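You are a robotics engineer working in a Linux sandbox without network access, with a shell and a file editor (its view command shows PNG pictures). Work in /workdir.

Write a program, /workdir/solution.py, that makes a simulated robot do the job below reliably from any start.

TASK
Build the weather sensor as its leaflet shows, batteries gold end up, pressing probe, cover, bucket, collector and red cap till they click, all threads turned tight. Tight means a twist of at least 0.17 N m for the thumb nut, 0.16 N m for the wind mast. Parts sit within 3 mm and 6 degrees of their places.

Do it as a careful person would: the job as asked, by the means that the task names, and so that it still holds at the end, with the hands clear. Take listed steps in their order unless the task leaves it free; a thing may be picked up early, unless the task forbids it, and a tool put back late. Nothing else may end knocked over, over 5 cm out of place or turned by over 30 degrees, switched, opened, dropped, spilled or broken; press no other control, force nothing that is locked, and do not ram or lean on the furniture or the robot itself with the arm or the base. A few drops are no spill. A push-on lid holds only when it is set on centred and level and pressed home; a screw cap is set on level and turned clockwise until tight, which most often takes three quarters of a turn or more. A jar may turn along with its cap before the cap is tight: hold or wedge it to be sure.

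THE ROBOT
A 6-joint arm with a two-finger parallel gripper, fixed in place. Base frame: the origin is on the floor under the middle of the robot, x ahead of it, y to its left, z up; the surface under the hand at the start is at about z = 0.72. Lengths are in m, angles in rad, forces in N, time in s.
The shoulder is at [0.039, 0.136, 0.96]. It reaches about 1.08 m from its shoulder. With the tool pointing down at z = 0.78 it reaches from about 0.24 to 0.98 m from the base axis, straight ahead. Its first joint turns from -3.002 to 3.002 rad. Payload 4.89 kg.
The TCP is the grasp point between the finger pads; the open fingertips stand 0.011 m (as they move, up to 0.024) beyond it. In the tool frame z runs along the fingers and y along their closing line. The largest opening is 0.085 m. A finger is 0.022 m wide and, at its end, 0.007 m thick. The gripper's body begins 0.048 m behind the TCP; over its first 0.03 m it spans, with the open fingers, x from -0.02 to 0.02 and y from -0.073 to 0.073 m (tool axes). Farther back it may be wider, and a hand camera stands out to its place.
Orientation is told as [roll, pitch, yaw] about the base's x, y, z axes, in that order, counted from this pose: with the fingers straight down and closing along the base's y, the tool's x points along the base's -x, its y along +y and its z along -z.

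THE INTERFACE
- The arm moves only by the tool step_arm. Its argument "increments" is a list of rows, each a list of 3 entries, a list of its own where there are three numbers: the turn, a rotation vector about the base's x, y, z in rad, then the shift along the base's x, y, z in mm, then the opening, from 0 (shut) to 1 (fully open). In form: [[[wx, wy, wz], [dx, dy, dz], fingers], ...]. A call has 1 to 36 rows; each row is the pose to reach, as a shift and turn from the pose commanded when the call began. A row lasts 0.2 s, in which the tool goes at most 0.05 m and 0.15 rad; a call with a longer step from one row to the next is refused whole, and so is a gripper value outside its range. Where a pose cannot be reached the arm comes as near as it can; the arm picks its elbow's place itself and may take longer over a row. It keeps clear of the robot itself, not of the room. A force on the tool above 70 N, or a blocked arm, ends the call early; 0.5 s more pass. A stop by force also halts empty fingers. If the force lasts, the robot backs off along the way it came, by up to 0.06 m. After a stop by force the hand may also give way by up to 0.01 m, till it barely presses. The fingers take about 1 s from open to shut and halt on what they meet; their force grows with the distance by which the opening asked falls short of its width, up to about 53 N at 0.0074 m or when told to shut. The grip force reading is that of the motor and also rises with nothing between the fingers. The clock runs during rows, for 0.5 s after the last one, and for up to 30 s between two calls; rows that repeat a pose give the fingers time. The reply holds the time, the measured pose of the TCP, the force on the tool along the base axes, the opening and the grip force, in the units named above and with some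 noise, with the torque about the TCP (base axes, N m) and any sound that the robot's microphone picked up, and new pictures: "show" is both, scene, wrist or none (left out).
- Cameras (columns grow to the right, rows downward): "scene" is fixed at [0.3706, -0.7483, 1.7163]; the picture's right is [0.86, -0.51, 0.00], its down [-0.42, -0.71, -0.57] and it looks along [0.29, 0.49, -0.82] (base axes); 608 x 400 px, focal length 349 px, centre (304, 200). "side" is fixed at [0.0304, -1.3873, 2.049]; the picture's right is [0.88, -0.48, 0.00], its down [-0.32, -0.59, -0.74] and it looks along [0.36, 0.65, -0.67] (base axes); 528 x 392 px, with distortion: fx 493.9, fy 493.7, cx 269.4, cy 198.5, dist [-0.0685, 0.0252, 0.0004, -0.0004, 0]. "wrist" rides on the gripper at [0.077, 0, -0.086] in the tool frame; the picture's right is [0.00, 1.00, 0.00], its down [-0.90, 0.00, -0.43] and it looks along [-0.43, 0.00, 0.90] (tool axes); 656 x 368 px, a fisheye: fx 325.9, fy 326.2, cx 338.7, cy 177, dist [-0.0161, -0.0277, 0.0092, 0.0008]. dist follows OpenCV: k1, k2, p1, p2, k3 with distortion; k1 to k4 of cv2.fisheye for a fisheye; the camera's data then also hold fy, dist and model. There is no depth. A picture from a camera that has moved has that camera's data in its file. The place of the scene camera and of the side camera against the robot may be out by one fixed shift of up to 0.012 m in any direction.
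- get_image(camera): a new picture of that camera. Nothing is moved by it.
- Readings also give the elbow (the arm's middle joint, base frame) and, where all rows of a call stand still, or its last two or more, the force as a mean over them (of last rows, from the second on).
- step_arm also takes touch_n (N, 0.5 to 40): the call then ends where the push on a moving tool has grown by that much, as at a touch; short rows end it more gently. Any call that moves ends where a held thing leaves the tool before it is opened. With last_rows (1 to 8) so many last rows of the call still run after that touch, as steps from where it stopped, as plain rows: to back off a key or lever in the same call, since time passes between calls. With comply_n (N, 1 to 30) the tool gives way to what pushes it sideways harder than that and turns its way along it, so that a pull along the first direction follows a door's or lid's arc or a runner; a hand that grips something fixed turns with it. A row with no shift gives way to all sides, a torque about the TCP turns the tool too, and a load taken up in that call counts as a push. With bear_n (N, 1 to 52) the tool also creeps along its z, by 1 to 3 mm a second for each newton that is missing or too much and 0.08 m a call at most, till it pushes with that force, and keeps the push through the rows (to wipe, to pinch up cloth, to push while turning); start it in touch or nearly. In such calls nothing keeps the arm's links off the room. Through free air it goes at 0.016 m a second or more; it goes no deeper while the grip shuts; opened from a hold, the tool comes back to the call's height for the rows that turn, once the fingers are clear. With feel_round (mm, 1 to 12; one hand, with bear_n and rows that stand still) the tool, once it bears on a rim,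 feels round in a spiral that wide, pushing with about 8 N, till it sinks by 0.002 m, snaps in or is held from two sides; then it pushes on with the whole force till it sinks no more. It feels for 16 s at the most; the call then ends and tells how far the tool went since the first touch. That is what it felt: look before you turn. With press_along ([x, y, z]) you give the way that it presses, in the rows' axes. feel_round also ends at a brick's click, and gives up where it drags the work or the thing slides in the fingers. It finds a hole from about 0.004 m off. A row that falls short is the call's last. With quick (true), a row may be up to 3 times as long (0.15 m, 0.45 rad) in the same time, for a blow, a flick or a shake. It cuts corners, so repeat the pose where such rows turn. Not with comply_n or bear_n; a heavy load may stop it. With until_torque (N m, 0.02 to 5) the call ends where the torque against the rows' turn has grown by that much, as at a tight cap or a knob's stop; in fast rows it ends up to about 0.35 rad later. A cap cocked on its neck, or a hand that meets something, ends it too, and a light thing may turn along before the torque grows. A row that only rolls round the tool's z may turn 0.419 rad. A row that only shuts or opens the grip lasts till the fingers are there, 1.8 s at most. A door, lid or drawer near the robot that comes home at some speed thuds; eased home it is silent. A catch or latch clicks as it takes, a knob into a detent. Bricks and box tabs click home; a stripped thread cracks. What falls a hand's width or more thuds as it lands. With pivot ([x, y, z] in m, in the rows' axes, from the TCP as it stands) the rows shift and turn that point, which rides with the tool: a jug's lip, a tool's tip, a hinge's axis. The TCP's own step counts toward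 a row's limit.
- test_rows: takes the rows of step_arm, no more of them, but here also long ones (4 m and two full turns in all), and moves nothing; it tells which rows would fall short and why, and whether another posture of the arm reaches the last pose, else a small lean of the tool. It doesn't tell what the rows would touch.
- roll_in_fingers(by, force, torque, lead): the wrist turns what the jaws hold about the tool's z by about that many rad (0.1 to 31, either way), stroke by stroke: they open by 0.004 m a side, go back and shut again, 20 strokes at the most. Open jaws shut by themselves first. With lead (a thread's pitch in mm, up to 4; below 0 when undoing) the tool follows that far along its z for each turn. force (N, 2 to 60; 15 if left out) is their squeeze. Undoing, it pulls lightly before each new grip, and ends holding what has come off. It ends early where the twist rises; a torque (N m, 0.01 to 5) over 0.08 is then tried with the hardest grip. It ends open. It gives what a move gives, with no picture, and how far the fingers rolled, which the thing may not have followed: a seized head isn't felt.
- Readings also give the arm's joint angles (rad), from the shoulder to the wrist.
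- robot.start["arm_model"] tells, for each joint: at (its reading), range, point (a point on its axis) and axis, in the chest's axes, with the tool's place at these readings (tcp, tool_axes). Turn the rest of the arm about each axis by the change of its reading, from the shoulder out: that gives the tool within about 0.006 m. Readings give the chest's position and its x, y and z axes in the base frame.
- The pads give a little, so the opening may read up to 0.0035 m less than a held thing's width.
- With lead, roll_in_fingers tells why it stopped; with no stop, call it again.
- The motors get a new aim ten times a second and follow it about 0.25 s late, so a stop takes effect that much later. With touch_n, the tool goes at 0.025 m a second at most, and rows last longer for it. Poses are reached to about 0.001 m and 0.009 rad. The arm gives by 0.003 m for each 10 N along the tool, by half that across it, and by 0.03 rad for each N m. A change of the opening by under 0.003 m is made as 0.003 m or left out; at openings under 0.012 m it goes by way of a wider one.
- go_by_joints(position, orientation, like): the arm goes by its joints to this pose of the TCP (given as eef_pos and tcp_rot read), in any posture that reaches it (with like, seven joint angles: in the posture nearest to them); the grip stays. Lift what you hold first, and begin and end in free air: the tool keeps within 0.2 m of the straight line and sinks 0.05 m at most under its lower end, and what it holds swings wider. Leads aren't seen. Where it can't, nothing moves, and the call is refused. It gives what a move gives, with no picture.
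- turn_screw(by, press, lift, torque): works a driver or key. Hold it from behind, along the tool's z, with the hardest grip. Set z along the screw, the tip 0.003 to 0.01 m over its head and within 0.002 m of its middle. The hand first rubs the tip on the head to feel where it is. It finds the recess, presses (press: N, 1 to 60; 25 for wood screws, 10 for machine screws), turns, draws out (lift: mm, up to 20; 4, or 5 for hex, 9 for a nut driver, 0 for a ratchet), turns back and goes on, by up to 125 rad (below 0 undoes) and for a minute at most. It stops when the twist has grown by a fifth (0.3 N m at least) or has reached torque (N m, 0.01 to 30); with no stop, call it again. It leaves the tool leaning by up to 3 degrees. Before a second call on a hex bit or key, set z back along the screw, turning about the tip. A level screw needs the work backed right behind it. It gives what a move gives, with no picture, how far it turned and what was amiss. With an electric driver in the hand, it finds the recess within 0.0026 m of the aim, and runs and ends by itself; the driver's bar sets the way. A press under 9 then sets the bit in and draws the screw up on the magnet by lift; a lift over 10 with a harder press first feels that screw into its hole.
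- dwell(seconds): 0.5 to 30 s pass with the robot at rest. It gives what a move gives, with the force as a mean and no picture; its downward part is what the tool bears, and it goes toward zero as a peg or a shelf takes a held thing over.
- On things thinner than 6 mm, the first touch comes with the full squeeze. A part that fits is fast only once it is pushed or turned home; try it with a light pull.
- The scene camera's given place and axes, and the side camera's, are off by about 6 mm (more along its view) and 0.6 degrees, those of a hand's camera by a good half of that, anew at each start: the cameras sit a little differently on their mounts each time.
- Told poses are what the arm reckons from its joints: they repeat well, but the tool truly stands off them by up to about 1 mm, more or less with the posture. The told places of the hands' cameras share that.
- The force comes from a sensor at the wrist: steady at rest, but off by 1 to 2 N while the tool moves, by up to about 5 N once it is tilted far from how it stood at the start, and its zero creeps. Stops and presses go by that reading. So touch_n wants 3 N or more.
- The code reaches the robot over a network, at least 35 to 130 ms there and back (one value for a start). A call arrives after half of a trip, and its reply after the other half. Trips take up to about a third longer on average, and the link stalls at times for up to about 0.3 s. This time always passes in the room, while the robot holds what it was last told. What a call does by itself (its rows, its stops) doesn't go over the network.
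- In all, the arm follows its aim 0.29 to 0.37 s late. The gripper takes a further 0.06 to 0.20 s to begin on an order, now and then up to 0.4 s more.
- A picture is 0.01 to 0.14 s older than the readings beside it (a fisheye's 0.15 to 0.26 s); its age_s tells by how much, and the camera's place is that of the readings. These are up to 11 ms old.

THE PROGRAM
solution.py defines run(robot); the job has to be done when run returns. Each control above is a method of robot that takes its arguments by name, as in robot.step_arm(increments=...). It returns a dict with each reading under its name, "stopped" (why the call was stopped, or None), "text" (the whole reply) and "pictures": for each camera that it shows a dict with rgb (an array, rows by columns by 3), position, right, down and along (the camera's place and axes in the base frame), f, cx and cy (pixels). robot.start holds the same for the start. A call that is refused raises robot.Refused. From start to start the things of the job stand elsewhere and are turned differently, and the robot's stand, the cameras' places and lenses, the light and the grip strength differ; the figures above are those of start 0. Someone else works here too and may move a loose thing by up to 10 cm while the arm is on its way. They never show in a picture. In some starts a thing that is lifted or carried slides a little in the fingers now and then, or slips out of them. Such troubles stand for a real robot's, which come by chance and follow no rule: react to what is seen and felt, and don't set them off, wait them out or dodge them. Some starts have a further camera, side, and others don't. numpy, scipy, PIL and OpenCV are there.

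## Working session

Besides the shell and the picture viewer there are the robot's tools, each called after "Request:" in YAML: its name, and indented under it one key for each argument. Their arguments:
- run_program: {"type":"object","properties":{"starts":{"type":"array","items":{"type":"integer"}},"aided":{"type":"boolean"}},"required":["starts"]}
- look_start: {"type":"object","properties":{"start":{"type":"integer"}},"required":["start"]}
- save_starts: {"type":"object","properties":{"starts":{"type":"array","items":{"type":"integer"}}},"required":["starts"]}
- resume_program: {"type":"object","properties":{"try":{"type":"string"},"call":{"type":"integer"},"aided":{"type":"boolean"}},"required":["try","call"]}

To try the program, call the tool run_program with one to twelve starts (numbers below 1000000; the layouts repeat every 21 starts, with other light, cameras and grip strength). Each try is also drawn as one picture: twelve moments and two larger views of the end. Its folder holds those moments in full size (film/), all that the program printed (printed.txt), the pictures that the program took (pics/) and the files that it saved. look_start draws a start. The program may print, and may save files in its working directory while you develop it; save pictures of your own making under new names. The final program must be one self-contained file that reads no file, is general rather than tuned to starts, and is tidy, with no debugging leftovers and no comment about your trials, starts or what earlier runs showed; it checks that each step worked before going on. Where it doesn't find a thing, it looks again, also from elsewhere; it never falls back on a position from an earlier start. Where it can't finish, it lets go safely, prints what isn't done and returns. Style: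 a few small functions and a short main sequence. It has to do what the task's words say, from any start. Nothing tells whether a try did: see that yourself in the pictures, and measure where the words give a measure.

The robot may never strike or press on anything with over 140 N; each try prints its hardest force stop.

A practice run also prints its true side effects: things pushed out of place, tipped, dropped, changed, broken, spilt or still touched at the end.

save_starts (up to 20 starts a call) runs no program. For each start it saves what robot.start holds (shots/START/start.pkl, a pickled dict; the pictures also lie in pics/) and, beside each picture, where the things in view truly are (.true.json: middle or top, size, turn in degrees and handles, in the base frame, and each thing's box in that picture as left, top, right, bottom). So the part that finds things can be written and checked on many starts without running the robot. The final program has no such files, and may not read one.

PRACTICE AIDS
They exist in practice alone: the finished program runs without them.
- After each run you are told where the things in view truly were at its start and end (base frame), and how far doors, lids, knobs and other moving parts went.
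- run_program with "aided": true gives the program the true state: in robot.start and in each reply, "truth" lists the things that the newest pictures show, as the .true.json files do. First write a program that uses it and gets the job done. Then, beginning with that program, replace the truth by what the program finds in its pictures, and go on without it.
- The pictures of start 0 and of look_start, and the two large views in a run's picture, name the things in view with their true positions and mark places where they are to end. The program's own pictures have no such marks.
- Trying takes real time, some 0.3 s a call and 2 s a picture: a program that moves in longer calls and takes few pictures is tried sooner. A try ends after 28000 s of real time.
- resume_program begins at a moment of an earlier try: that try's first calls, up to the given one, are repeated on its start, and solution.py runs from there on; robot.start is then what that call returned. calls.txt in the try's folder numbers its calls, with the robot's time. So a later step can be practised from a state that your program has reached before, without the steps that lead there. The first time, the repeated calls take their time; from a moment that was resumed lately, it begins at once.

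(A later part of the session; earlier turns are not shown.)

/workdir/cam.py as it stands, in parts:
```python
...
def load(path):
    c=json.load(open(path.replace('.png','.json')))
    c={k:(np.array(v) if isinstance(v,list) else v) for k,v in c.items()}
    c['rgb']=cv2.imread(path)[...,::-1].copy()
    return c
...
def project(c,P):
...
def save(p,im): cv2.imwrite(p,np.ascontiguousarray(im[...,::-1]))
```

View /workdir/v/b.png

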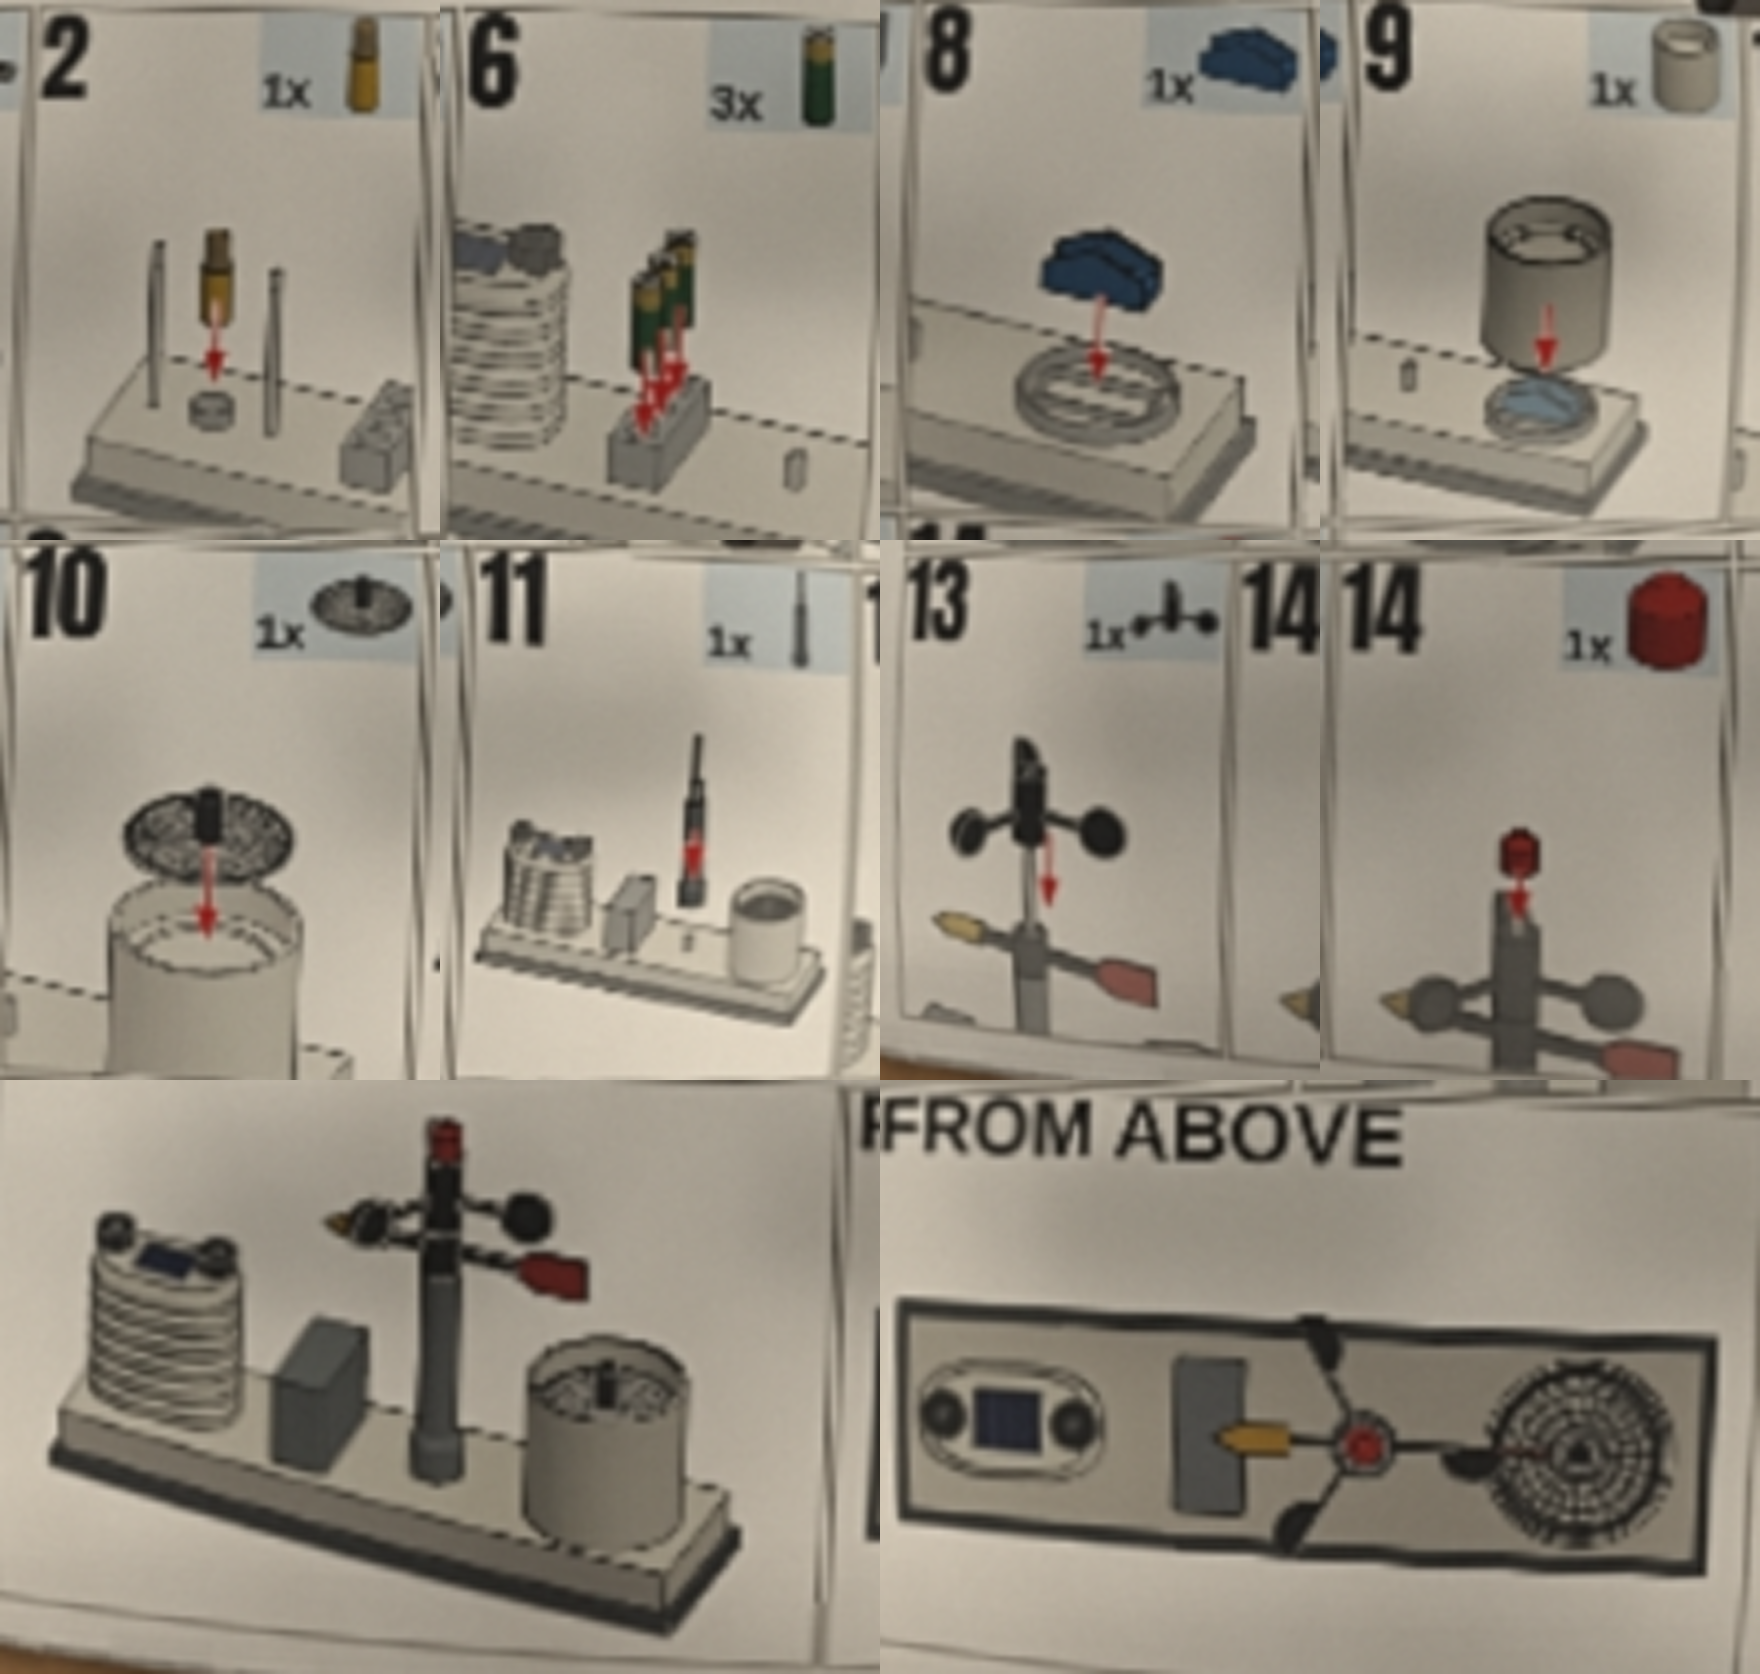

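View /workdir/v/c.png

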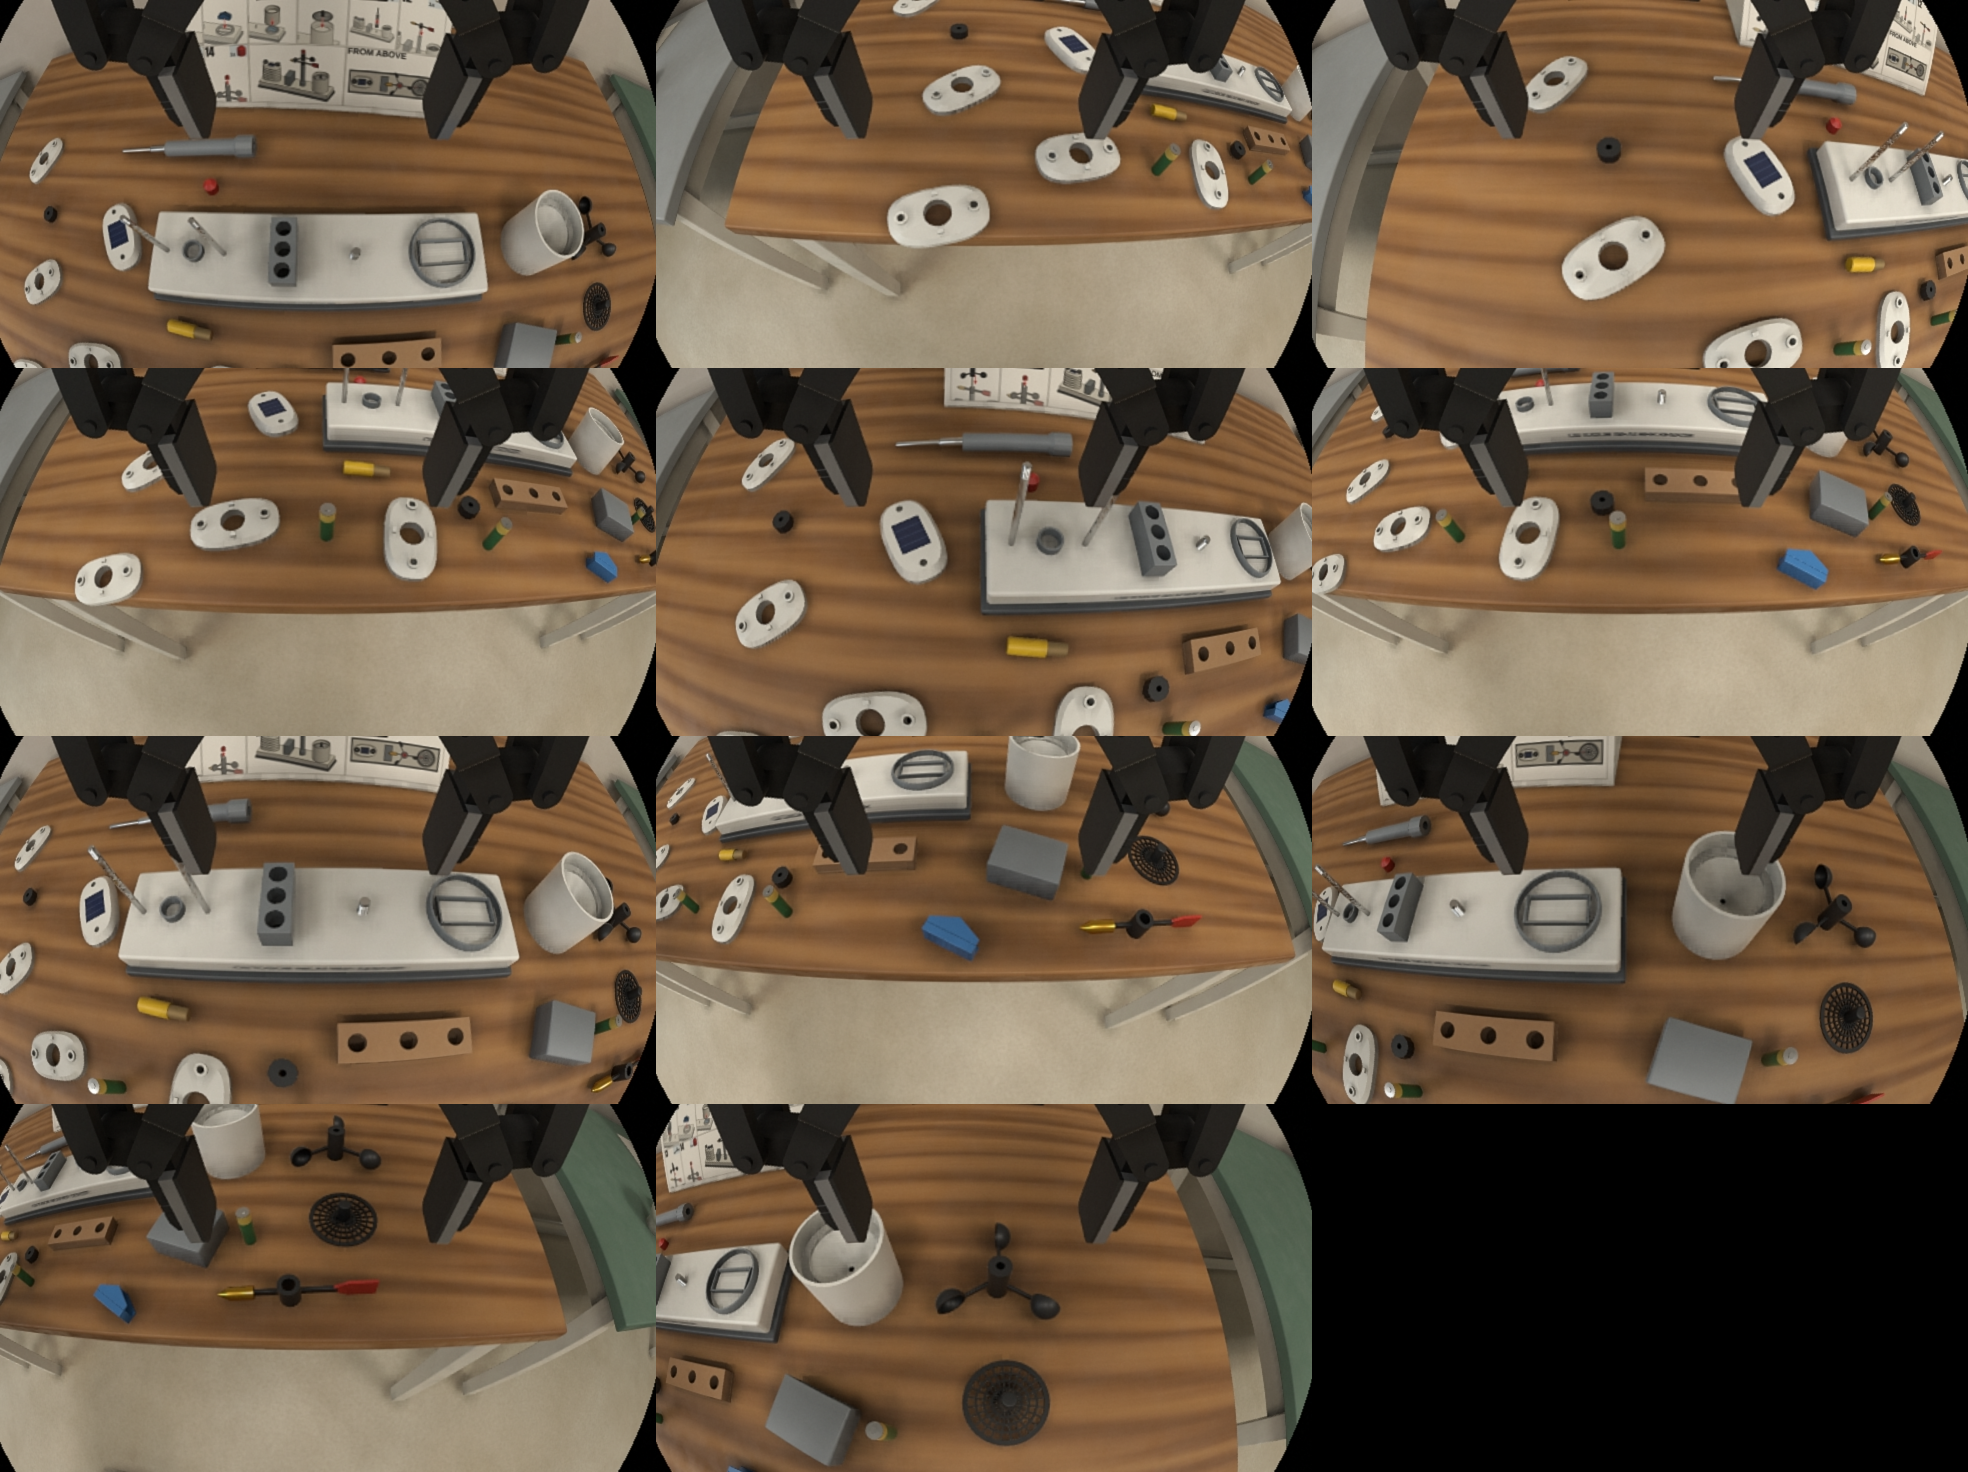

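```bash
cd /workdir; mkdir -p dev; cat > dev/base.py <<'E'
import numpy as np, cv2, pickle
from scipy.spatial.transform import Rotation as Rot
R0=np.diag([-1.,1,-1])
def rotm(rpy): return Rot.from_euler('xyz',rpy).as_matrix()@R0
CAM=np.array([0.077,0,-0.086]); LOOK=np.array([-0.429,0,0.9034])
class Arm:
    def __init__(s,robot):
        s.r=robot; s.last=robot.start
        s.p=np.array(robot.start['eef_pos']); s.rpy=np.array(robot.start['tcp_rot']); s.R=rotm(s.rpy); s.g=min(1.0,robot.start['opening']/0.085)
        s.log=[]
    def go(s,p=None,rpy=None,g=None,show='none',v=0.045,hold=2,tag='',**kw):
        p=s.p if p is None else np.array(p,float); rpy=s.rpy if rpy is None else np.array(rpy,float); g=s.g if g is None else g
        d=p-s.p; dr=rpy-s.rpy
        n=int(max(1,np.ceil(np.linalg.norm(d)/v),np.ceil(np.linalg.norm(dr)/0.135)))
        if n>34:
            s.go(s.p+d/2,s.rpy+dr/2,g,v=v,hold=0); return s.go(p,rpy,g,show,v,hold,tag,**kw)
        rows=[]
        for i in range(n):
            f=(i+1)/n; w=Rot.from_matrix(rotm(s.rpy+dr*f)@s.R.T).as_rotvec()
            rows.append([list(map(float,w)),list(map(float,d*1000*f)),float(g)])
        rows+=[rows[-1]]*hold
        s.last=s.r.step_arm(increments=rows,show=show,**kw); s.p,s.rpy,s.R,s.g=p,rpy,rotm(rpy),g
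        l=s.last
        if l['stopped'] : s.p=np.array(l['eef_pos'])
        print(tag,np.round(p,4),l['eef_pos'],l['tcp_rot'],l['stopped'],l['wrist_force'],l['opening'],l['grip_force'])
        if show!='none': s.log.append(dict(tag=tag,reply=l))
        return l
    def look(s,t,yaw,tilt,dist,tag='',zmin=0.0):
        rpy=np.radians([0,-tilt,yaw]); R=rotm(rpy)
        while True:
            p=np.array(t)-R@LOOK*dist-R@CAM
            if p[2]>=zmin: break
            dist+=0.002
        return s.go(p,rpy,show='wrist',tag=tag)
    def dump(s,name='log.pkl'): pickle.dump(s.log,open(name,'wb'))
E
cat > dev/e2.py <<'E'
def run(robot):
    a=Arm(robot)
    a.go([0.7,-0.1,1.0])
    seen={}
    def L(*x,**k):
        r=a.look(*x,**k)
        for t in r.get('truth',[]): seen[(t['name'],tuple(t['centre']))]=t
    for yaw in [0,80,-80,-165]:
        for nm,t,zm in [('rods',(0.755,-0.06,0.79),0.895),('hold',(0.755,-0.19,0.77),0.895),('ring',(0.755,-0.33,0.76),0.86)]:
            L(t,yaw,0,0.15,nm,zmin=zm)
        a.go([0.72,-0.2,0.95])
    a.go([0.72,-0.2,0.95],[0,0,0])
    for nm,t,zm in [('rods',(0.755,-0.06,0.79),0.895),('hold',(0.755,-0.19,0.77),0.85),('ring',(0.755,-0.33,0.76),0.80)]:
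        L(t,0,-25,0.15,nm+'top',zmin=zm)
    a.go([0.72,-0.2,0.95])
    for nm,t,zm in [('rods',(0.755,-0.06,0.80),0.895),('hold',(0.755,-0.19,0.77),0.83),('ring',(0.755,-0.33,0.76),0.80)]:
        L(t,0,35,0.15,nm+'side',zmin=zm)
    a.go([0.72,-0.2,0.95],[0,0,0])
    parts=[('plate',(0.692,0.215,0.728),0.77),('roof',(0.779,0.063,0.728),0.79),('nut',(0.801,0.222,0.728),0.77),('batt',(0.585,-0.008,0.745),0.80),
      ('probe',(0.669,-0.055,0.728),0.80),('block',(0.629,-0.296,0.735),0.79),('bucket',(0.532,-0.393,0.735),0.78),('cover',(0.617,-0.467,0.735),0.80),('vane',(0.557,-0.579,0.735),0.80),
      ('guard',(0.654,-0.627,0.73),0.80),('rotor',(0.778,-0.621,0.742),0.83),('coll',(0.766,-0.49,0.77),0.85),('cap',(0.84,-0.086,0.728),0.89),('mast',(0.885,-0.06,0.735),0.89)]
    for nm,t,zm in parts:
        a.go([a.p[0],a.p[1],0.93],hold=0); a.go([t[0],t[1],0.93],[0,0,0],hold=0)
        L(t,0,-25,0.15,nm+'top',zmin=zm)
        L(t,0,25,0.15,nm+'a',zmin=zm)
        if nm not in('mast',):
            a.go([a.p[0],a.p[1],0.90],hold=0)
            s=-1 if t[1]>-0.2 and nm!='probe' or nm in('cover',) else 1
            if nm in ('coll','rotor','guard','vane','block','bucket'): s=1
            L(t,s*85,20,0.15,nm+'b',zmin=max(zm,0.83) if nm!='probe' else 0.89)
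    a.go([a.p[0],a.p[1],0.95],hold=0)
    a.dump()
    for t in seen.values(): print(t)
E
cat dev/base.py dev/e2.py > solution.py
```

```text
(no output)
```

Request:
run_program:
  starts: [0]
  aided: true

```text
start 0: the program ran to its end; ended at 248 s after 109 calls; force stops 0; side effects: none; picture: runs/004_start0/film.png
truly, at the start (base frame, m): sensor bracket middle [0.755, -0.2, 0.791], turned -90.0 degrees; shield plate middle [0.583, -0.095, 0.728], turned -7.0 degrees; shield plate middle [0.598, 0.089, 0.728], turned -80.0 degrees; shield plate middle [0.531, 0.234, 0.728], turned -78.0 degrees; shield plate middle [0.905, 0.293, 0.728], turned -33.0 degrees; shield plate middle [0.692, 0.215, 0.728], turned -57.0 degrees; solar roof middle [0.779, 0.063, 0.727], turned -154.0 degrees; green battery middle [0.585, -0.008, 0.745], turned 168.0 degrees; green battery middle [0.576, -0.188, 0.745], turned 149.0 degrees; green battery middle [0.624, -0.525, 0.745], turned 175.0 degrees; wind vane middle [0.557, -0.579, 0.733], turned -87.0 degrees; cup rotor middle [0.778, -0.621, 0.742], turned 1.0 degrees; leaf guard middle [0.654, -0.627, 0.733], turned 81.0 degrees; temperature probe middle [0.669, -0.055, 0.728], turned -97.0 degrees; thumb nut middle [0.801, 0.222, 0.728], turned 90.0 degrees; thumb nut middle [0.619, -0.17, 0.728], turned -131.0 degrees
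truly, at the end (base frame, m): sensor bracket middle [0.733, -0.2, 0.791], turned -83.0 degrees; shield plate middle [0.583, -0.095, 0.728], turned -7.0 degrees; shield plate middle [0.598, 0.089, 0.728], turned -80.0 degrees; shield plate middle [0.531, 0.234, 0.728], turned -78.0 degrees; shield plate middle [0.905, 0.293, 0.728], turned -33.0 degrees; shield plate middle [0.692, 0.215, 0.728], turned -57.0 degrees; solar roof middle [0.779, 0.063, 0.727], turned -154.0 degrees; green battery middle [0.585, -0.008, 0.745], turned 168.0 degrees; green battery middle [0.576, -0.188, 0.745], turned 149.0 degrees; green battery middle [0.624, -0.525, 0.745], turned 175.0 degrees; wind vane middle [0.557, -0.579, 0.733], turned -87.0 degrees; cup rotor middle [0.778, -0.621, 0.742], turned 1.0 degrees; leaf guard middle [0.654, -0.627, 0.733], turned 81.0 degrees; temperature probe middle [0.631, -0.059, 0.728], turned 14.0 degrees; thumb nut middle [0.852, 0.191, 0.728], turned 91.0 degrees; thumb nut middle [0.619, -0.17, 0.728], turned -131.0 degrees
[0.598, 0.089, 0.728], 'size': [0.096, 0.056, 0.015], 'yaw': -80.0, 'tilt': 0, 'foot_top_z': [0.72, 0.735]}
{'name': 'shield plate', 'centre': [0.531, 0.234, 0.728], 'size': [0.096, 0.056, 0.015], 'yaw': -78.0, 'tilt': 0, 'foot_top_z': [0.72, 0.735]}
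{'name': 'shield plate', 'centre': [0.905, 0.293, 0.728], 'size': [0.096, 0.056, 0.015], 'yaw': -33.0, 'tilt': 0, 'foot_top_z': [0.72, 0.735]}
{'name': 'shield plate', 'centre': [0.692, 0.215, 0.728], 'size': [0.096, 0.056, 0.015], 'yaw': -57.0, 'tilt': 0, 'foot_top_z': [0.72, 0.735]}
{'name': 'solar roof', 'centre': [0.779, 0.063, 0.727], 'size': [0.096, 0.056, 0.014], 'yaw': -154.0, 'tilt': 0, 'foot_top_z': [0.72, 0.734]}
{'name': 'green battery', 'centre': [0.585, -0.008, 0.745], 'size': [0.014, 0.014, 0.05], 'yaw': 168.0, 'tilt': 0, 'foot_top_z': [0.72, 0.77]}
{'name': 'green battery', 'centre': [0.576, -0.188, 0.745], 'size': [0.014, 0.014, 0.05], 'yaw': 149.0, 'tilt': 0, 'foot_top_z': [0.72, 0.77]}
{'name': 'green battery', 'centre': [0.624, -0.525, 0.745], 'size': [0.014, 0.014, 0.05], 'yaw': 175.0, 'tilt': 0, 'foot_top_z': [0.72, 0.77]}
{'name': 'wind vane', 'centre': [0.557, -0.579, 0.733], 'size': [0.154, 0.021, 0.026], 'yaw': -87.0, 'tilt': 0, 'foot_top_z': [0.72, 0.746], 'handles': [[0.557, -0.572, 0.736]]}
{'name': 'cup rotor', 'centre': [0.778, -0.621, 0.742], 'size': [0.105, 0.114, 0.044], 'yaw': 1.0, 'tilt': 0, 'foot_top_z': [0.72, 0.764], 'handles': [[0.766, -0.622, 0.757]]}
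{'name': 'leaf guard', 'centre': [0.654, -0.627, 0.733], 'size': [0.078, 0.078, 0.027], 'yaw': 81.0, 'tilt': 0, 'foot_top_z': [0.72, 0.747], 'handles': [[0.654, -0.627, 0.738]]}
{'name': 'temperature probe', 'centre': [0.669, -0.055, 0.728], 'size': [0.016, 0.016, 0.054], 'yaw': -97.0, 'tilt': 90, 'foot_top_z': [0.72, 0.736]}
{'name': 'thumb nut', 'centre': [0.801, 0.222, 0.728], 'size': [0.025, 0.025, 0.016], 'yaw': 90.0, 'tilt': 0, 'foot_top_z': [0.72, 0.736]}
{'name': 'thumb nut', 'centre': [0.619, -0.17, 0.728], 'size': [0.025, 0.025, 0.016], 'yaw': -131.0, 'tilt': 0, 'foot_top_z': [0.72, 0.736]}
{'name': 'thumb nut', 'centre': [0.852, 0.191, 0.728], 'size': [0.025, 0.025, 0.016], 'yaw': 91.0, 'tilt': 0, 'foot_top_z': [0.72, 0.736]}
{'name': 'sensor bracket', 'centre': [0.733, -0.2, 0.791], 'size': [0.39, 0.11, 0.142], 'yaw': -83.0, 'tilt': 0, 'foot_top_z': [0.72, 0.862]}
{'name': 'temperature probe', 'centre': [0.631, -0.059, 0.728], 'size': [0.016, 0.016, 0.054], 'yaw': 14.0, 'tilt': 90, 'foot_top_z': [0.72, 0.737]}
```

```bash
cd /workdir; ls runs/004_start0; python3 - <<'E'
import pickle,numpy as np
L=pickle.load(open('runs/004_start0/log.pkl','rb'))
prev={}
for i,e in enumerate(L):
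    r=e['reply']; names=[t['name'] for t in r['truth']]
    ch=[(t['name'],t['centre'],t['yaw']) for t in r['truth'] if t['name'] in('sensor bracket','temperature probe','thumb nut')and (t['name'],tuple(t['centre'])) not in prev]
    for t in r['truth']: prev[(t['name'],tuple(t['centre']))]=1
    print(i,e['tag'],r['t'],r['eef_pos'],r['tcp_rot'],r['wrist_force'],len(names),ch)
print(L[0]['reply'].keys())
E
```

```text
calls.txt
film
film.png
log.pkl
pics
printed.txt
solution.py
0 rods 4.7 [0.7411, -0.0596, 0.8955] [0.0, 0.0, -0.002] [0.0, 0.2, -0.1] 16 [('sensor bracket', [0.755, -0.2, 0.791], -90.0), ('temperature probe', [0.669, -0.055, 0.728], -97.0), ('thumb nut', [0.801, 0.222, 0.728], 90.0), ('thumb nut', [0.619, -0.17, 0.728], -131.0)]
1 hold 6.4 [0.7318, -0.1902, 0.8953] [0.0, 0.0, -0.002] [0.5, 0.2, 0.0] 16 []
2 ring 8.4 [0.7431, -0.3297, 0.86] [0.0, 0.0, -0.002] [-0.1, 0.3, -0.6] 16 []
3 rods 13.7 [0.7523, -0.0735, 0.896] [0.003, 0.004, 1.398] [0.5, -0.5, -0.3] 16 []
4 hold 15.7 [0.7511, -0.2132, 0.8958] [0.003, 0.004, 1.396] [-0.2, 0.1, 0.3] 16 []
5 ring 17.5 [0.7534, -0.3413, 0.86] [0.0, 0.002, 1.396] [0.0, 0.1, 0.3] 16 []
6 rods 24.8 [0.7524, -0.0465, 0.8957] [0.004, 0.002, -1.395] [-0.2, -0.3, 0.0] 16 []
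7 hold 26.6 [0.7509, -0.1671, 0.8952] [-0.002, 0.0, -1.395] [0.2, -0.1, 0.1] 16 []
8 ring 28.6 [0.753, -0.3187, 0.8605] [-0.002, 0.0, -1.395] [-0.6, 0.4, 0.1] 16 []
9 rods 33.8 [0.7686, -0.056, 0.8958] [0.0, -0.002, -2.878] [-0.5, -0.2, 0.1] 16 []
10 hold 35.6 [0.7775, -0.1842, 0.8955] [0.0, -0.002, -2.878] [-0.1, -0.3, 0.0] 16 []
11 ring 37.6 [0.7663, -0.3269, 0.86] [0.0, -0.002, -2.878] [-0.5, 0.2, 0.0] 16 []
12 rodstop 47.1 [0.7869, -0.0592, 0.8954] [0.002, 0.434, 0.0] [-0.4, -0.5, 0.4] 16 []
13 holdtop 49.0 [0.7867, -0.1896, 0.8515] [0.002, 0.434, 0.0] [-0.2, -0.1, 0.0] 16 []
14 ringtop 51.0 [0.787, -0.3298, 0.8017] [0.002, 0.434, 0.0] [0.1, 0.1, -0.4] 16 []
15 rodsside 55.9 [0.6534, -0.0591, 0.8956] [0.0, -0.611, 0.002] [1.0, 0.6, -0.2] 16 []
16 holdside 57.8 [0.7142, -0.1897, 0.8302] [0.002, -0.611, 0.002] [0.5, 0.1, 0.5] 16 []
17 ringside 59.8 [0.7368, -0.33, 0.8078] [0.002, -0.611, 0.002] [0.8, 0.8, 0.3] 16 []
18 platetop 67.7 [0.7243, 0.2154, 0.7712] [0.002, 0.435, 0.002] [0.1, -0.3, 0.1] 16 []
19 platea 70.3 [0.6828, 0.2157, 0.7781] [-0.003, -0.435, 0.002] [0.7, -0.2, 0.0] 16 []
20 plateb 75.2 [0.6869, 0.2729, 0.8313] [0.002, -0.347, -1.484] [0.1, -0.6, -0.1] 16 []
21 rooftop 81.7 [0.8116, 0.0631, 0.7917] [-0.003, 0.435, 0.0] [-0.2, -0.1, 0.6] 16 []
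22 roofa 84.3 [0.7546, 0.0634, 0.7908] [0.0, -0.435, 0.0] [0.6, 0.0, -0.1] 16 []
23 roofb 89.2 [0.7736, 0.1207, 0.8308] [-0.002, -0.349, -1.485] [0.0, -0.6, 0.2] 16 []
24 nuttop 95.7 [0.8337, 0.2225, 0.7716] [0.002, 0.438, 0.003] [-0.1, -0.5, 0.1] 16 [('thumb nut', [0.852, 0.191, 0.728], 91.0)]
25 nuta 98.2 [0.7916, 0.2221, 0.7784] [0.002, -0.44, 0.0] [0.7, 0.2, 0.0] 16 []
26 nutb 103.2 [0.7961, 0.2796, 0.8307] [0.002, -0.351, -1.487] [0.1, -0.2, -0.2] 16 []
27 batttop 109.7 [0.6169, -0.0071, 0.8] [0.0, 0.435, 0.004] [-0.3, -0.6, 0.0] 16 []
28 batta 112.3 [0.5693, -0.0077, 0.8001] [-0.003, -0.438, 0.003] [0.6, 0.0, -0.2] 16 []
29 battb 117.2 [0.582, 0.0329, 0.8307] [0.002, -0.353, -1.482] [0.7, 0.3, -0.7] 16 []
30 probetop 123.7 [0.7009, -0.0546, 0.8011] [0.003, 0.436, 0.002] [-0.1, -0.7, -0.1] 16 []
31 probea 126.3 [0.6324, -0.0549, 0.8014] [-0.002, -0.433, 0.002] [0.6, -0.2, 0.4] 16 []
32 probeb 131.2 [0.6584, -0.173, 0.8913] [-0.002, -0.349, 1.487] [0.1, 0.2, 0.0] 16 []
33 blocktop 137.2 [0.661, -0.2955, 0.7903] [0.002, 0.435, -0.002] [0.0, -0.4, 0.3] 16 []
34 blocka 139.8 [0.6135, -0.2959, 0.7901] [-0.005, -0.436, 0.002] [0.1, -0.4, -0.5] 16 []
35 blockb 144.7 [0.6243, -0.3458, 0.8304] [0.001, -0.351, 1.485] [-0.2, -0.3, 0.5] 16 []
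36 buckettop 151.2 [0.5644, -0.3927, 0.7801] [0.002, 0.438, 0.007] [-0.1, -0.8, 0.1] 16 []
37 bucketa 153.8 [0.5225, -0.3926, 0.7855] [-0.002, -0.433, 0.002] [0.5, -0.4, 0.3] 16 []
38 bucketb 158.7 [0.5278, -0.4428, 0.8311] [0.002, -0.349, 1.487] [-0.3, 0.3, 0.9] 16 []
39 covertop 165.2 [0.6493, -0.4661, 0.8002] [0.001, 0.435, 0.0] [-0.6, -0.2, 0.3] 16 []
40 covera 167.7 [0.5891, -0.467, 0.8007] [-0.002, -0.435, 0.0] [0.8, 0.1, -0.3] 16 []
41 coverb 172.6 [0.6123, -0.4163, 0.831] [-0.002, -0.345, -1.482] [0.8, -0.3, -0.3] 16 []
42 vanetop 179.1 [0.5894, -0.5783, 0.8] [0.0, 0.438, 0.0] [-0.6, -0.2, 0.2] 16 []
43 vanea 181.6 [0.5293, -0.5786, 0.8003] [-0.004, -0.438, -0.002] [0.5, 0.3, -0.1] 16 []
44 vaneb 186.5 [0.5526, -0.6291, 0.8303] [0.0, -0.351, 1.483] [-0.4, -0.6, 0.5] 16 []
45 guardtop 192.6 [0.6696, -0.6256, 0.8632] [-0.005, 0.222, 0.0] [-0.1, -0.7, -0.2] 16 []
46 guarda 195.2 [0.603, -0.6258, 0.8618] [-0.007, -0.649, 0.003] [1.2, 0.1, 0.2] 16 []
47 guardb 198.9 [0.6205, -0.658, 0.918] [-0.008, -0.597, 0.906] [0.8, 0.0, 0.4] 16 []
48 rotortop 204.6 [0.7745, -0.5955, 0.8464] [-0.377, 0.023, -0.469] [0.0, -0.2, 0.1] 16 []
49 rotora 207.2 [0.686, -0.5956, 0.8456] [0.106, -0.731, -0.655] [1.2, -0.1, -0.2] 16 []
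50 rotorb 211.3 [0.7297, -0.6315, 0.8565] [0.04, -0.669, 0.648] [0.8, -0.2, 0.9] 16 []
51 colltop 217.7 [0.753, -0.4555, 0.8001] [-0.513, -0.07, -0.627] [0.6, -0.2, -0.5] 16 []
52 colla 220.3 [0.6745, -0.4555, 0.7994] [0.126, -0.722, -0.893] [1.8, -0.1, -0.5] 16 []
53 collb 225.0 [0.7179, -0.4909, 0.7983] [0.042, -0.67, 0.646] [0.6, 0.0, 0.9] 16 []
54 captop 231.2 [0.8264, -0.0521, 0.8399] [-0.511, -0.066, -0.625] [0.6, 0.2, -0.4] 16 []
55 capa 233.8 [0.6497, -0.0523, 0.8384] [0.129, -0.728, -0.894] [2.0, 0.1, 0.2] 16 [('sensor bracket', [0.733, -0.2, 0.791], -83.0), ('temperature probe', [0.631, -0.059, 0.728], 14.0)]
56 capb 238.3 [0.7841, 0.0663, 0.8396] [0.044, -0.672, -2.325] [1.1, -0.2, -0.1] 16 []
57 masttop 244.4 [0.871, -0.0262, 0.8388] [-0.517, -0.068, -0.62] [0.7, -0.5, -0.5] 16 []
58 masta 246.9 [0.7024, -0.0258, 0.8392] [0.124, -0.726, -0.892] [1.7, 0.5, 0.0] 16 []
dict_keys(['stopped', 'text', 't', 'eef_pos', 'tcp_rot', 'wrist_force', 'mean force', 'wrist_torque', 'opening', 'grip_force', 'joint angles', 'elbow', "joints allow a turn about the tool's z of", 'chest position', 'chest axes', 'truth', 'pictures'])
```

```bash
cd /workdir; grep -n -A12 vaneb runs/004_start0/printed.txt | cut -c1-200; python3 - <<'E'
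import pickle,numpy as np
L=pickle.load(open('runs/004_start0/log.pkl','rb'))
print(L[44]['reply']['text']);print(L[45]['reply']['text'])
E
```

```text
80:vaneb [ 0.5526 -0.6294  0.8308] [0.5526, -0.6291, 0.8303] [0.0, -0.351, 1.483] None [-0.4, -0.6, 0.5] 0.0853 0.1
81- [ 0.5526 -0.6294  0.93  ] [0.552, -0.6289, 0.9297] [-0.002, -0.349, 1.483] None [-0.3, 0.2, -0.1] 0.0853 0.0
82- [ 0.654 -0.627  0.93 ] [0.6537, -0.6263, 0.93] [0.0, -0.003, 0.0] None [0.0, -0.2, -0.4] 0.0853 0.1
83-guardtop [ 0.6862 -0.627   0.8015] [0.6696, -0.6256, 0.8632] [-0.005, 0.222, 0.0] None [-0.1, -0.7, -0.2] 0.0853 0.0
84-guarda [ 0.6199 -0.627   0.8006] [0.603, -0.6258, 0.8618] [-0.007, -0.649, 0.003] None [1.2, 0.1, 0.2] 0.0853 0.1
85- [ 0.6199 -0.627   0.9   ] [0.603, -0.626, 0.9611] [-0.007, -0.648, 0.002] None [0.9, 0.1, -0.1] 0.0853 0.0
86-guardb [ 0.6492 -0.6817  0.83  ] [0.6205, -0.658, 0.918] [-0.008, -0.597, 0.906] None [0.8, 0.0, 0.4] 0.0853 0.0
87- [ 0.6492 -0.6817  0.93  ] [0.6196, -0.6575, 0.9296] [-0.011, -0.597, 0.904] None [0.8, 0.0, 0.1] 0.0853 0.1
88- [ 0.778 -0.621  0.93 ] [0.7487, -0.5966, 0.9291] [-0.208, -0.293, -0.494] None [0.2, -0.5, -0.7] 0.0853 0.0
89-rotortop [ 0.81   -0.621   0.8315] [0.7745, -0.5955, 0.8464] [-0.377, 0.023, -0.469] None [0.0, -0.2, 0.1] 0.0853 0.0
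90-rotora [ 0.7223 -0.621   0.8305] [0.686, -0.5956, 0.8456] [0.106, -0.731, -0.655] None [1.2, -0.1, -0.2] 0.0853 0.0
91- [ 0.7223 -0.621   0.9   ] [0.6861, -0.5958, 0.9151] [0.107, -0.73, -0.655] None [1.4, 0.1, -0.3] 0.0853 0.1
92-rotorb [ 0.7742 -0.6643  0.8308] [0.7297, -0.6315, 0.8565] [0.04, -0.669, 0.648] None [0.8, -0.2, 0.9] 0.0853 0.1
t: 186.5
eef_pos: [0.5526, -0.6291, 0.8303]
tcp_rot: [0.0, -0.351, 1.483]
wrist_force: [-0.4, -0.6, 0.5]
mean force: [-0.64, -0.17, 0.73]
wrist_torque: [0.03, -0.03, -0.02]
opening: 0.0853
grip_force: 0.1
joint angles: [-1.129, 1.065, 0.0, 0.709, 1.466, 1.396, -2.639]
elbow: [0.225, -0.3329, 1.1662]
joints allow a turn about the tool's z of: [5.585, -0.349]
chest position: [-0.0001, 0.0001, 0.96]
chest axes: [[1.0, 0.0, 0.0], [0.0, 1.0, 0.0], [0.0, 0.0, 1.0]]
t: 192.6
eef_pos: [0.6696, -0.6256, 0.8632]
tcp_rot: [-0.005, 0.222, 0.0]
wrist_force: [-0.1, -0.7, -0.2]
wrist_torque: [0.09, -0.01, -0.04]
opening: 0.0853
grip_force: 0.0
joint angles: [-0.902, 1.335, 0.0, 0.099, 1.3, 1.749, -0.892]
elbow: [0.3209, -0.32, 1.059]
out of reach, approached as far as the arm can: row 3 (row 3: joint 3 at its end (1 is at the shoulder); short by 0.03 m and 0.105 rad)
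joints allow a turn about the tool's z of: [3.84, -2.094]
chest position: [-0.0001, 0.0001, 0.96]
chest axes: [[1.0, 0.0001, 0.0], [-0.0001, 1.0, 0.0], [0.0, 0.0, 1.0]]
```

```bash
cd /workdir; cat >> cam.py <<'E'
def loadlog(p):
    L=pickle.load(open(p,'rb')); out=[]
    for e in L:
        r=e['reply']
        if 'wrist' in r['pictures']:
            c=dict(r['pictures']['wrist']); c['tag']=e['tag']; c['reply']=r; out.append(c)
    return out
def sheet(ims,n,path,labels=None):
    ims=[np.ascontiguousarray(i) for i in ims]
    if labels:
        for i,l in zip(ims,labels): cv2.putText(i,str(l),(4,18),0,0.6,(255,255,0),2)
    while len(ims)%n: ims.append(np.zeros_like(ims[0]))
    save(path,np.vstack([np.hstack(ims[i:i+n]) for i in range(0,len(ims),n)]))
def crop(c,w=300,h=220,s=2,at=None,gamma=1.0):
    x,y=(int(c['cx']),int(c['cy'])) if at is None else np.int32(project(c,at))
    im=cv2.getRectSubPix(c['rgb'],(w,h),(float(x)+(w-1)%2*.5,float(y)+(h-1)%2*.5))
    im=(255*(im/255.)**gamma).astype(np.uint8)
    return cv2.resize(im,None,fx=s,fy=s,interpolation=cv2.INTER_CUBIC)[::-1,::-1]
E
python3 - <<'E'
from cam import *
C=loadlog('runs/004_start0/log.pkl')
idx=[0,1,2,12,13,14,15,16,17]
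sheet([crop(C[i],320,260,2) for i in idx],3,'v/a.png',idx)
E
```

```text
(no output)
```

View /workdir/v/a.png

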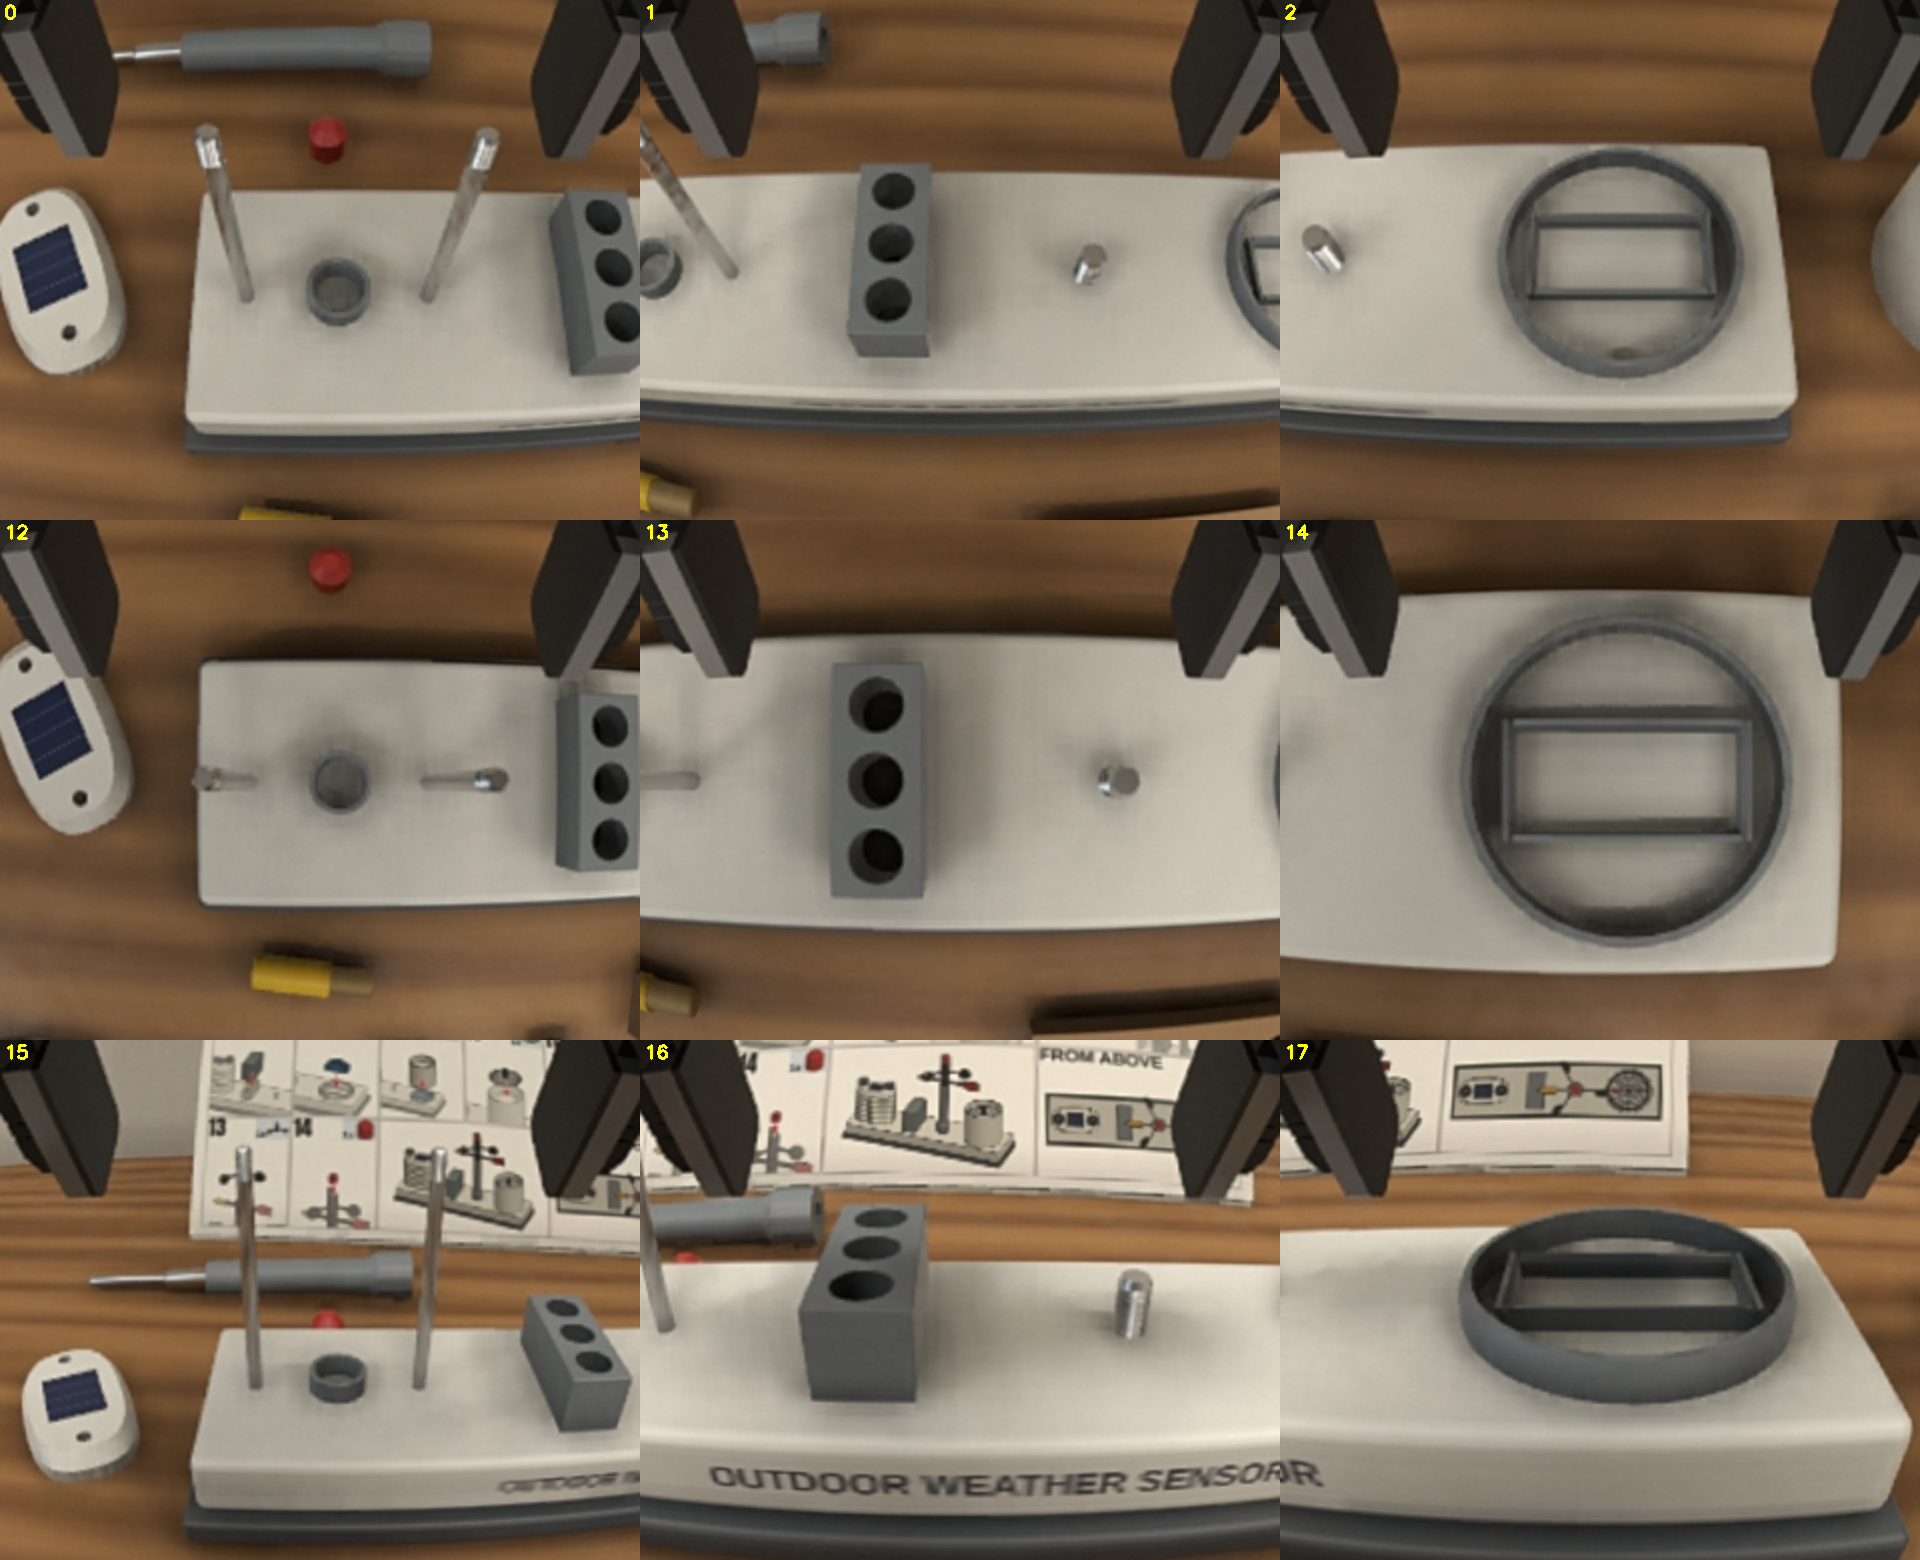

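```bash
cd /workdir; python3 - <<'E'
from cam import *
C=loadlog('runs/004_start0/log.pkl')
idx=[18,19,20,21,22,23,27,28,29,30,31,24]
sheet([crop(C[i],220,150,3,gamma=0.9) for i in idx],3,'v/a.png',idx)
idx=[33,34,35,36,37,38,39,40,41,42,43,44]
sheet([crop(C[i],330,200,2,gamma=0.8) for i in idx],3,'v/b.png',idx)
E
```

```text
(no output)
```

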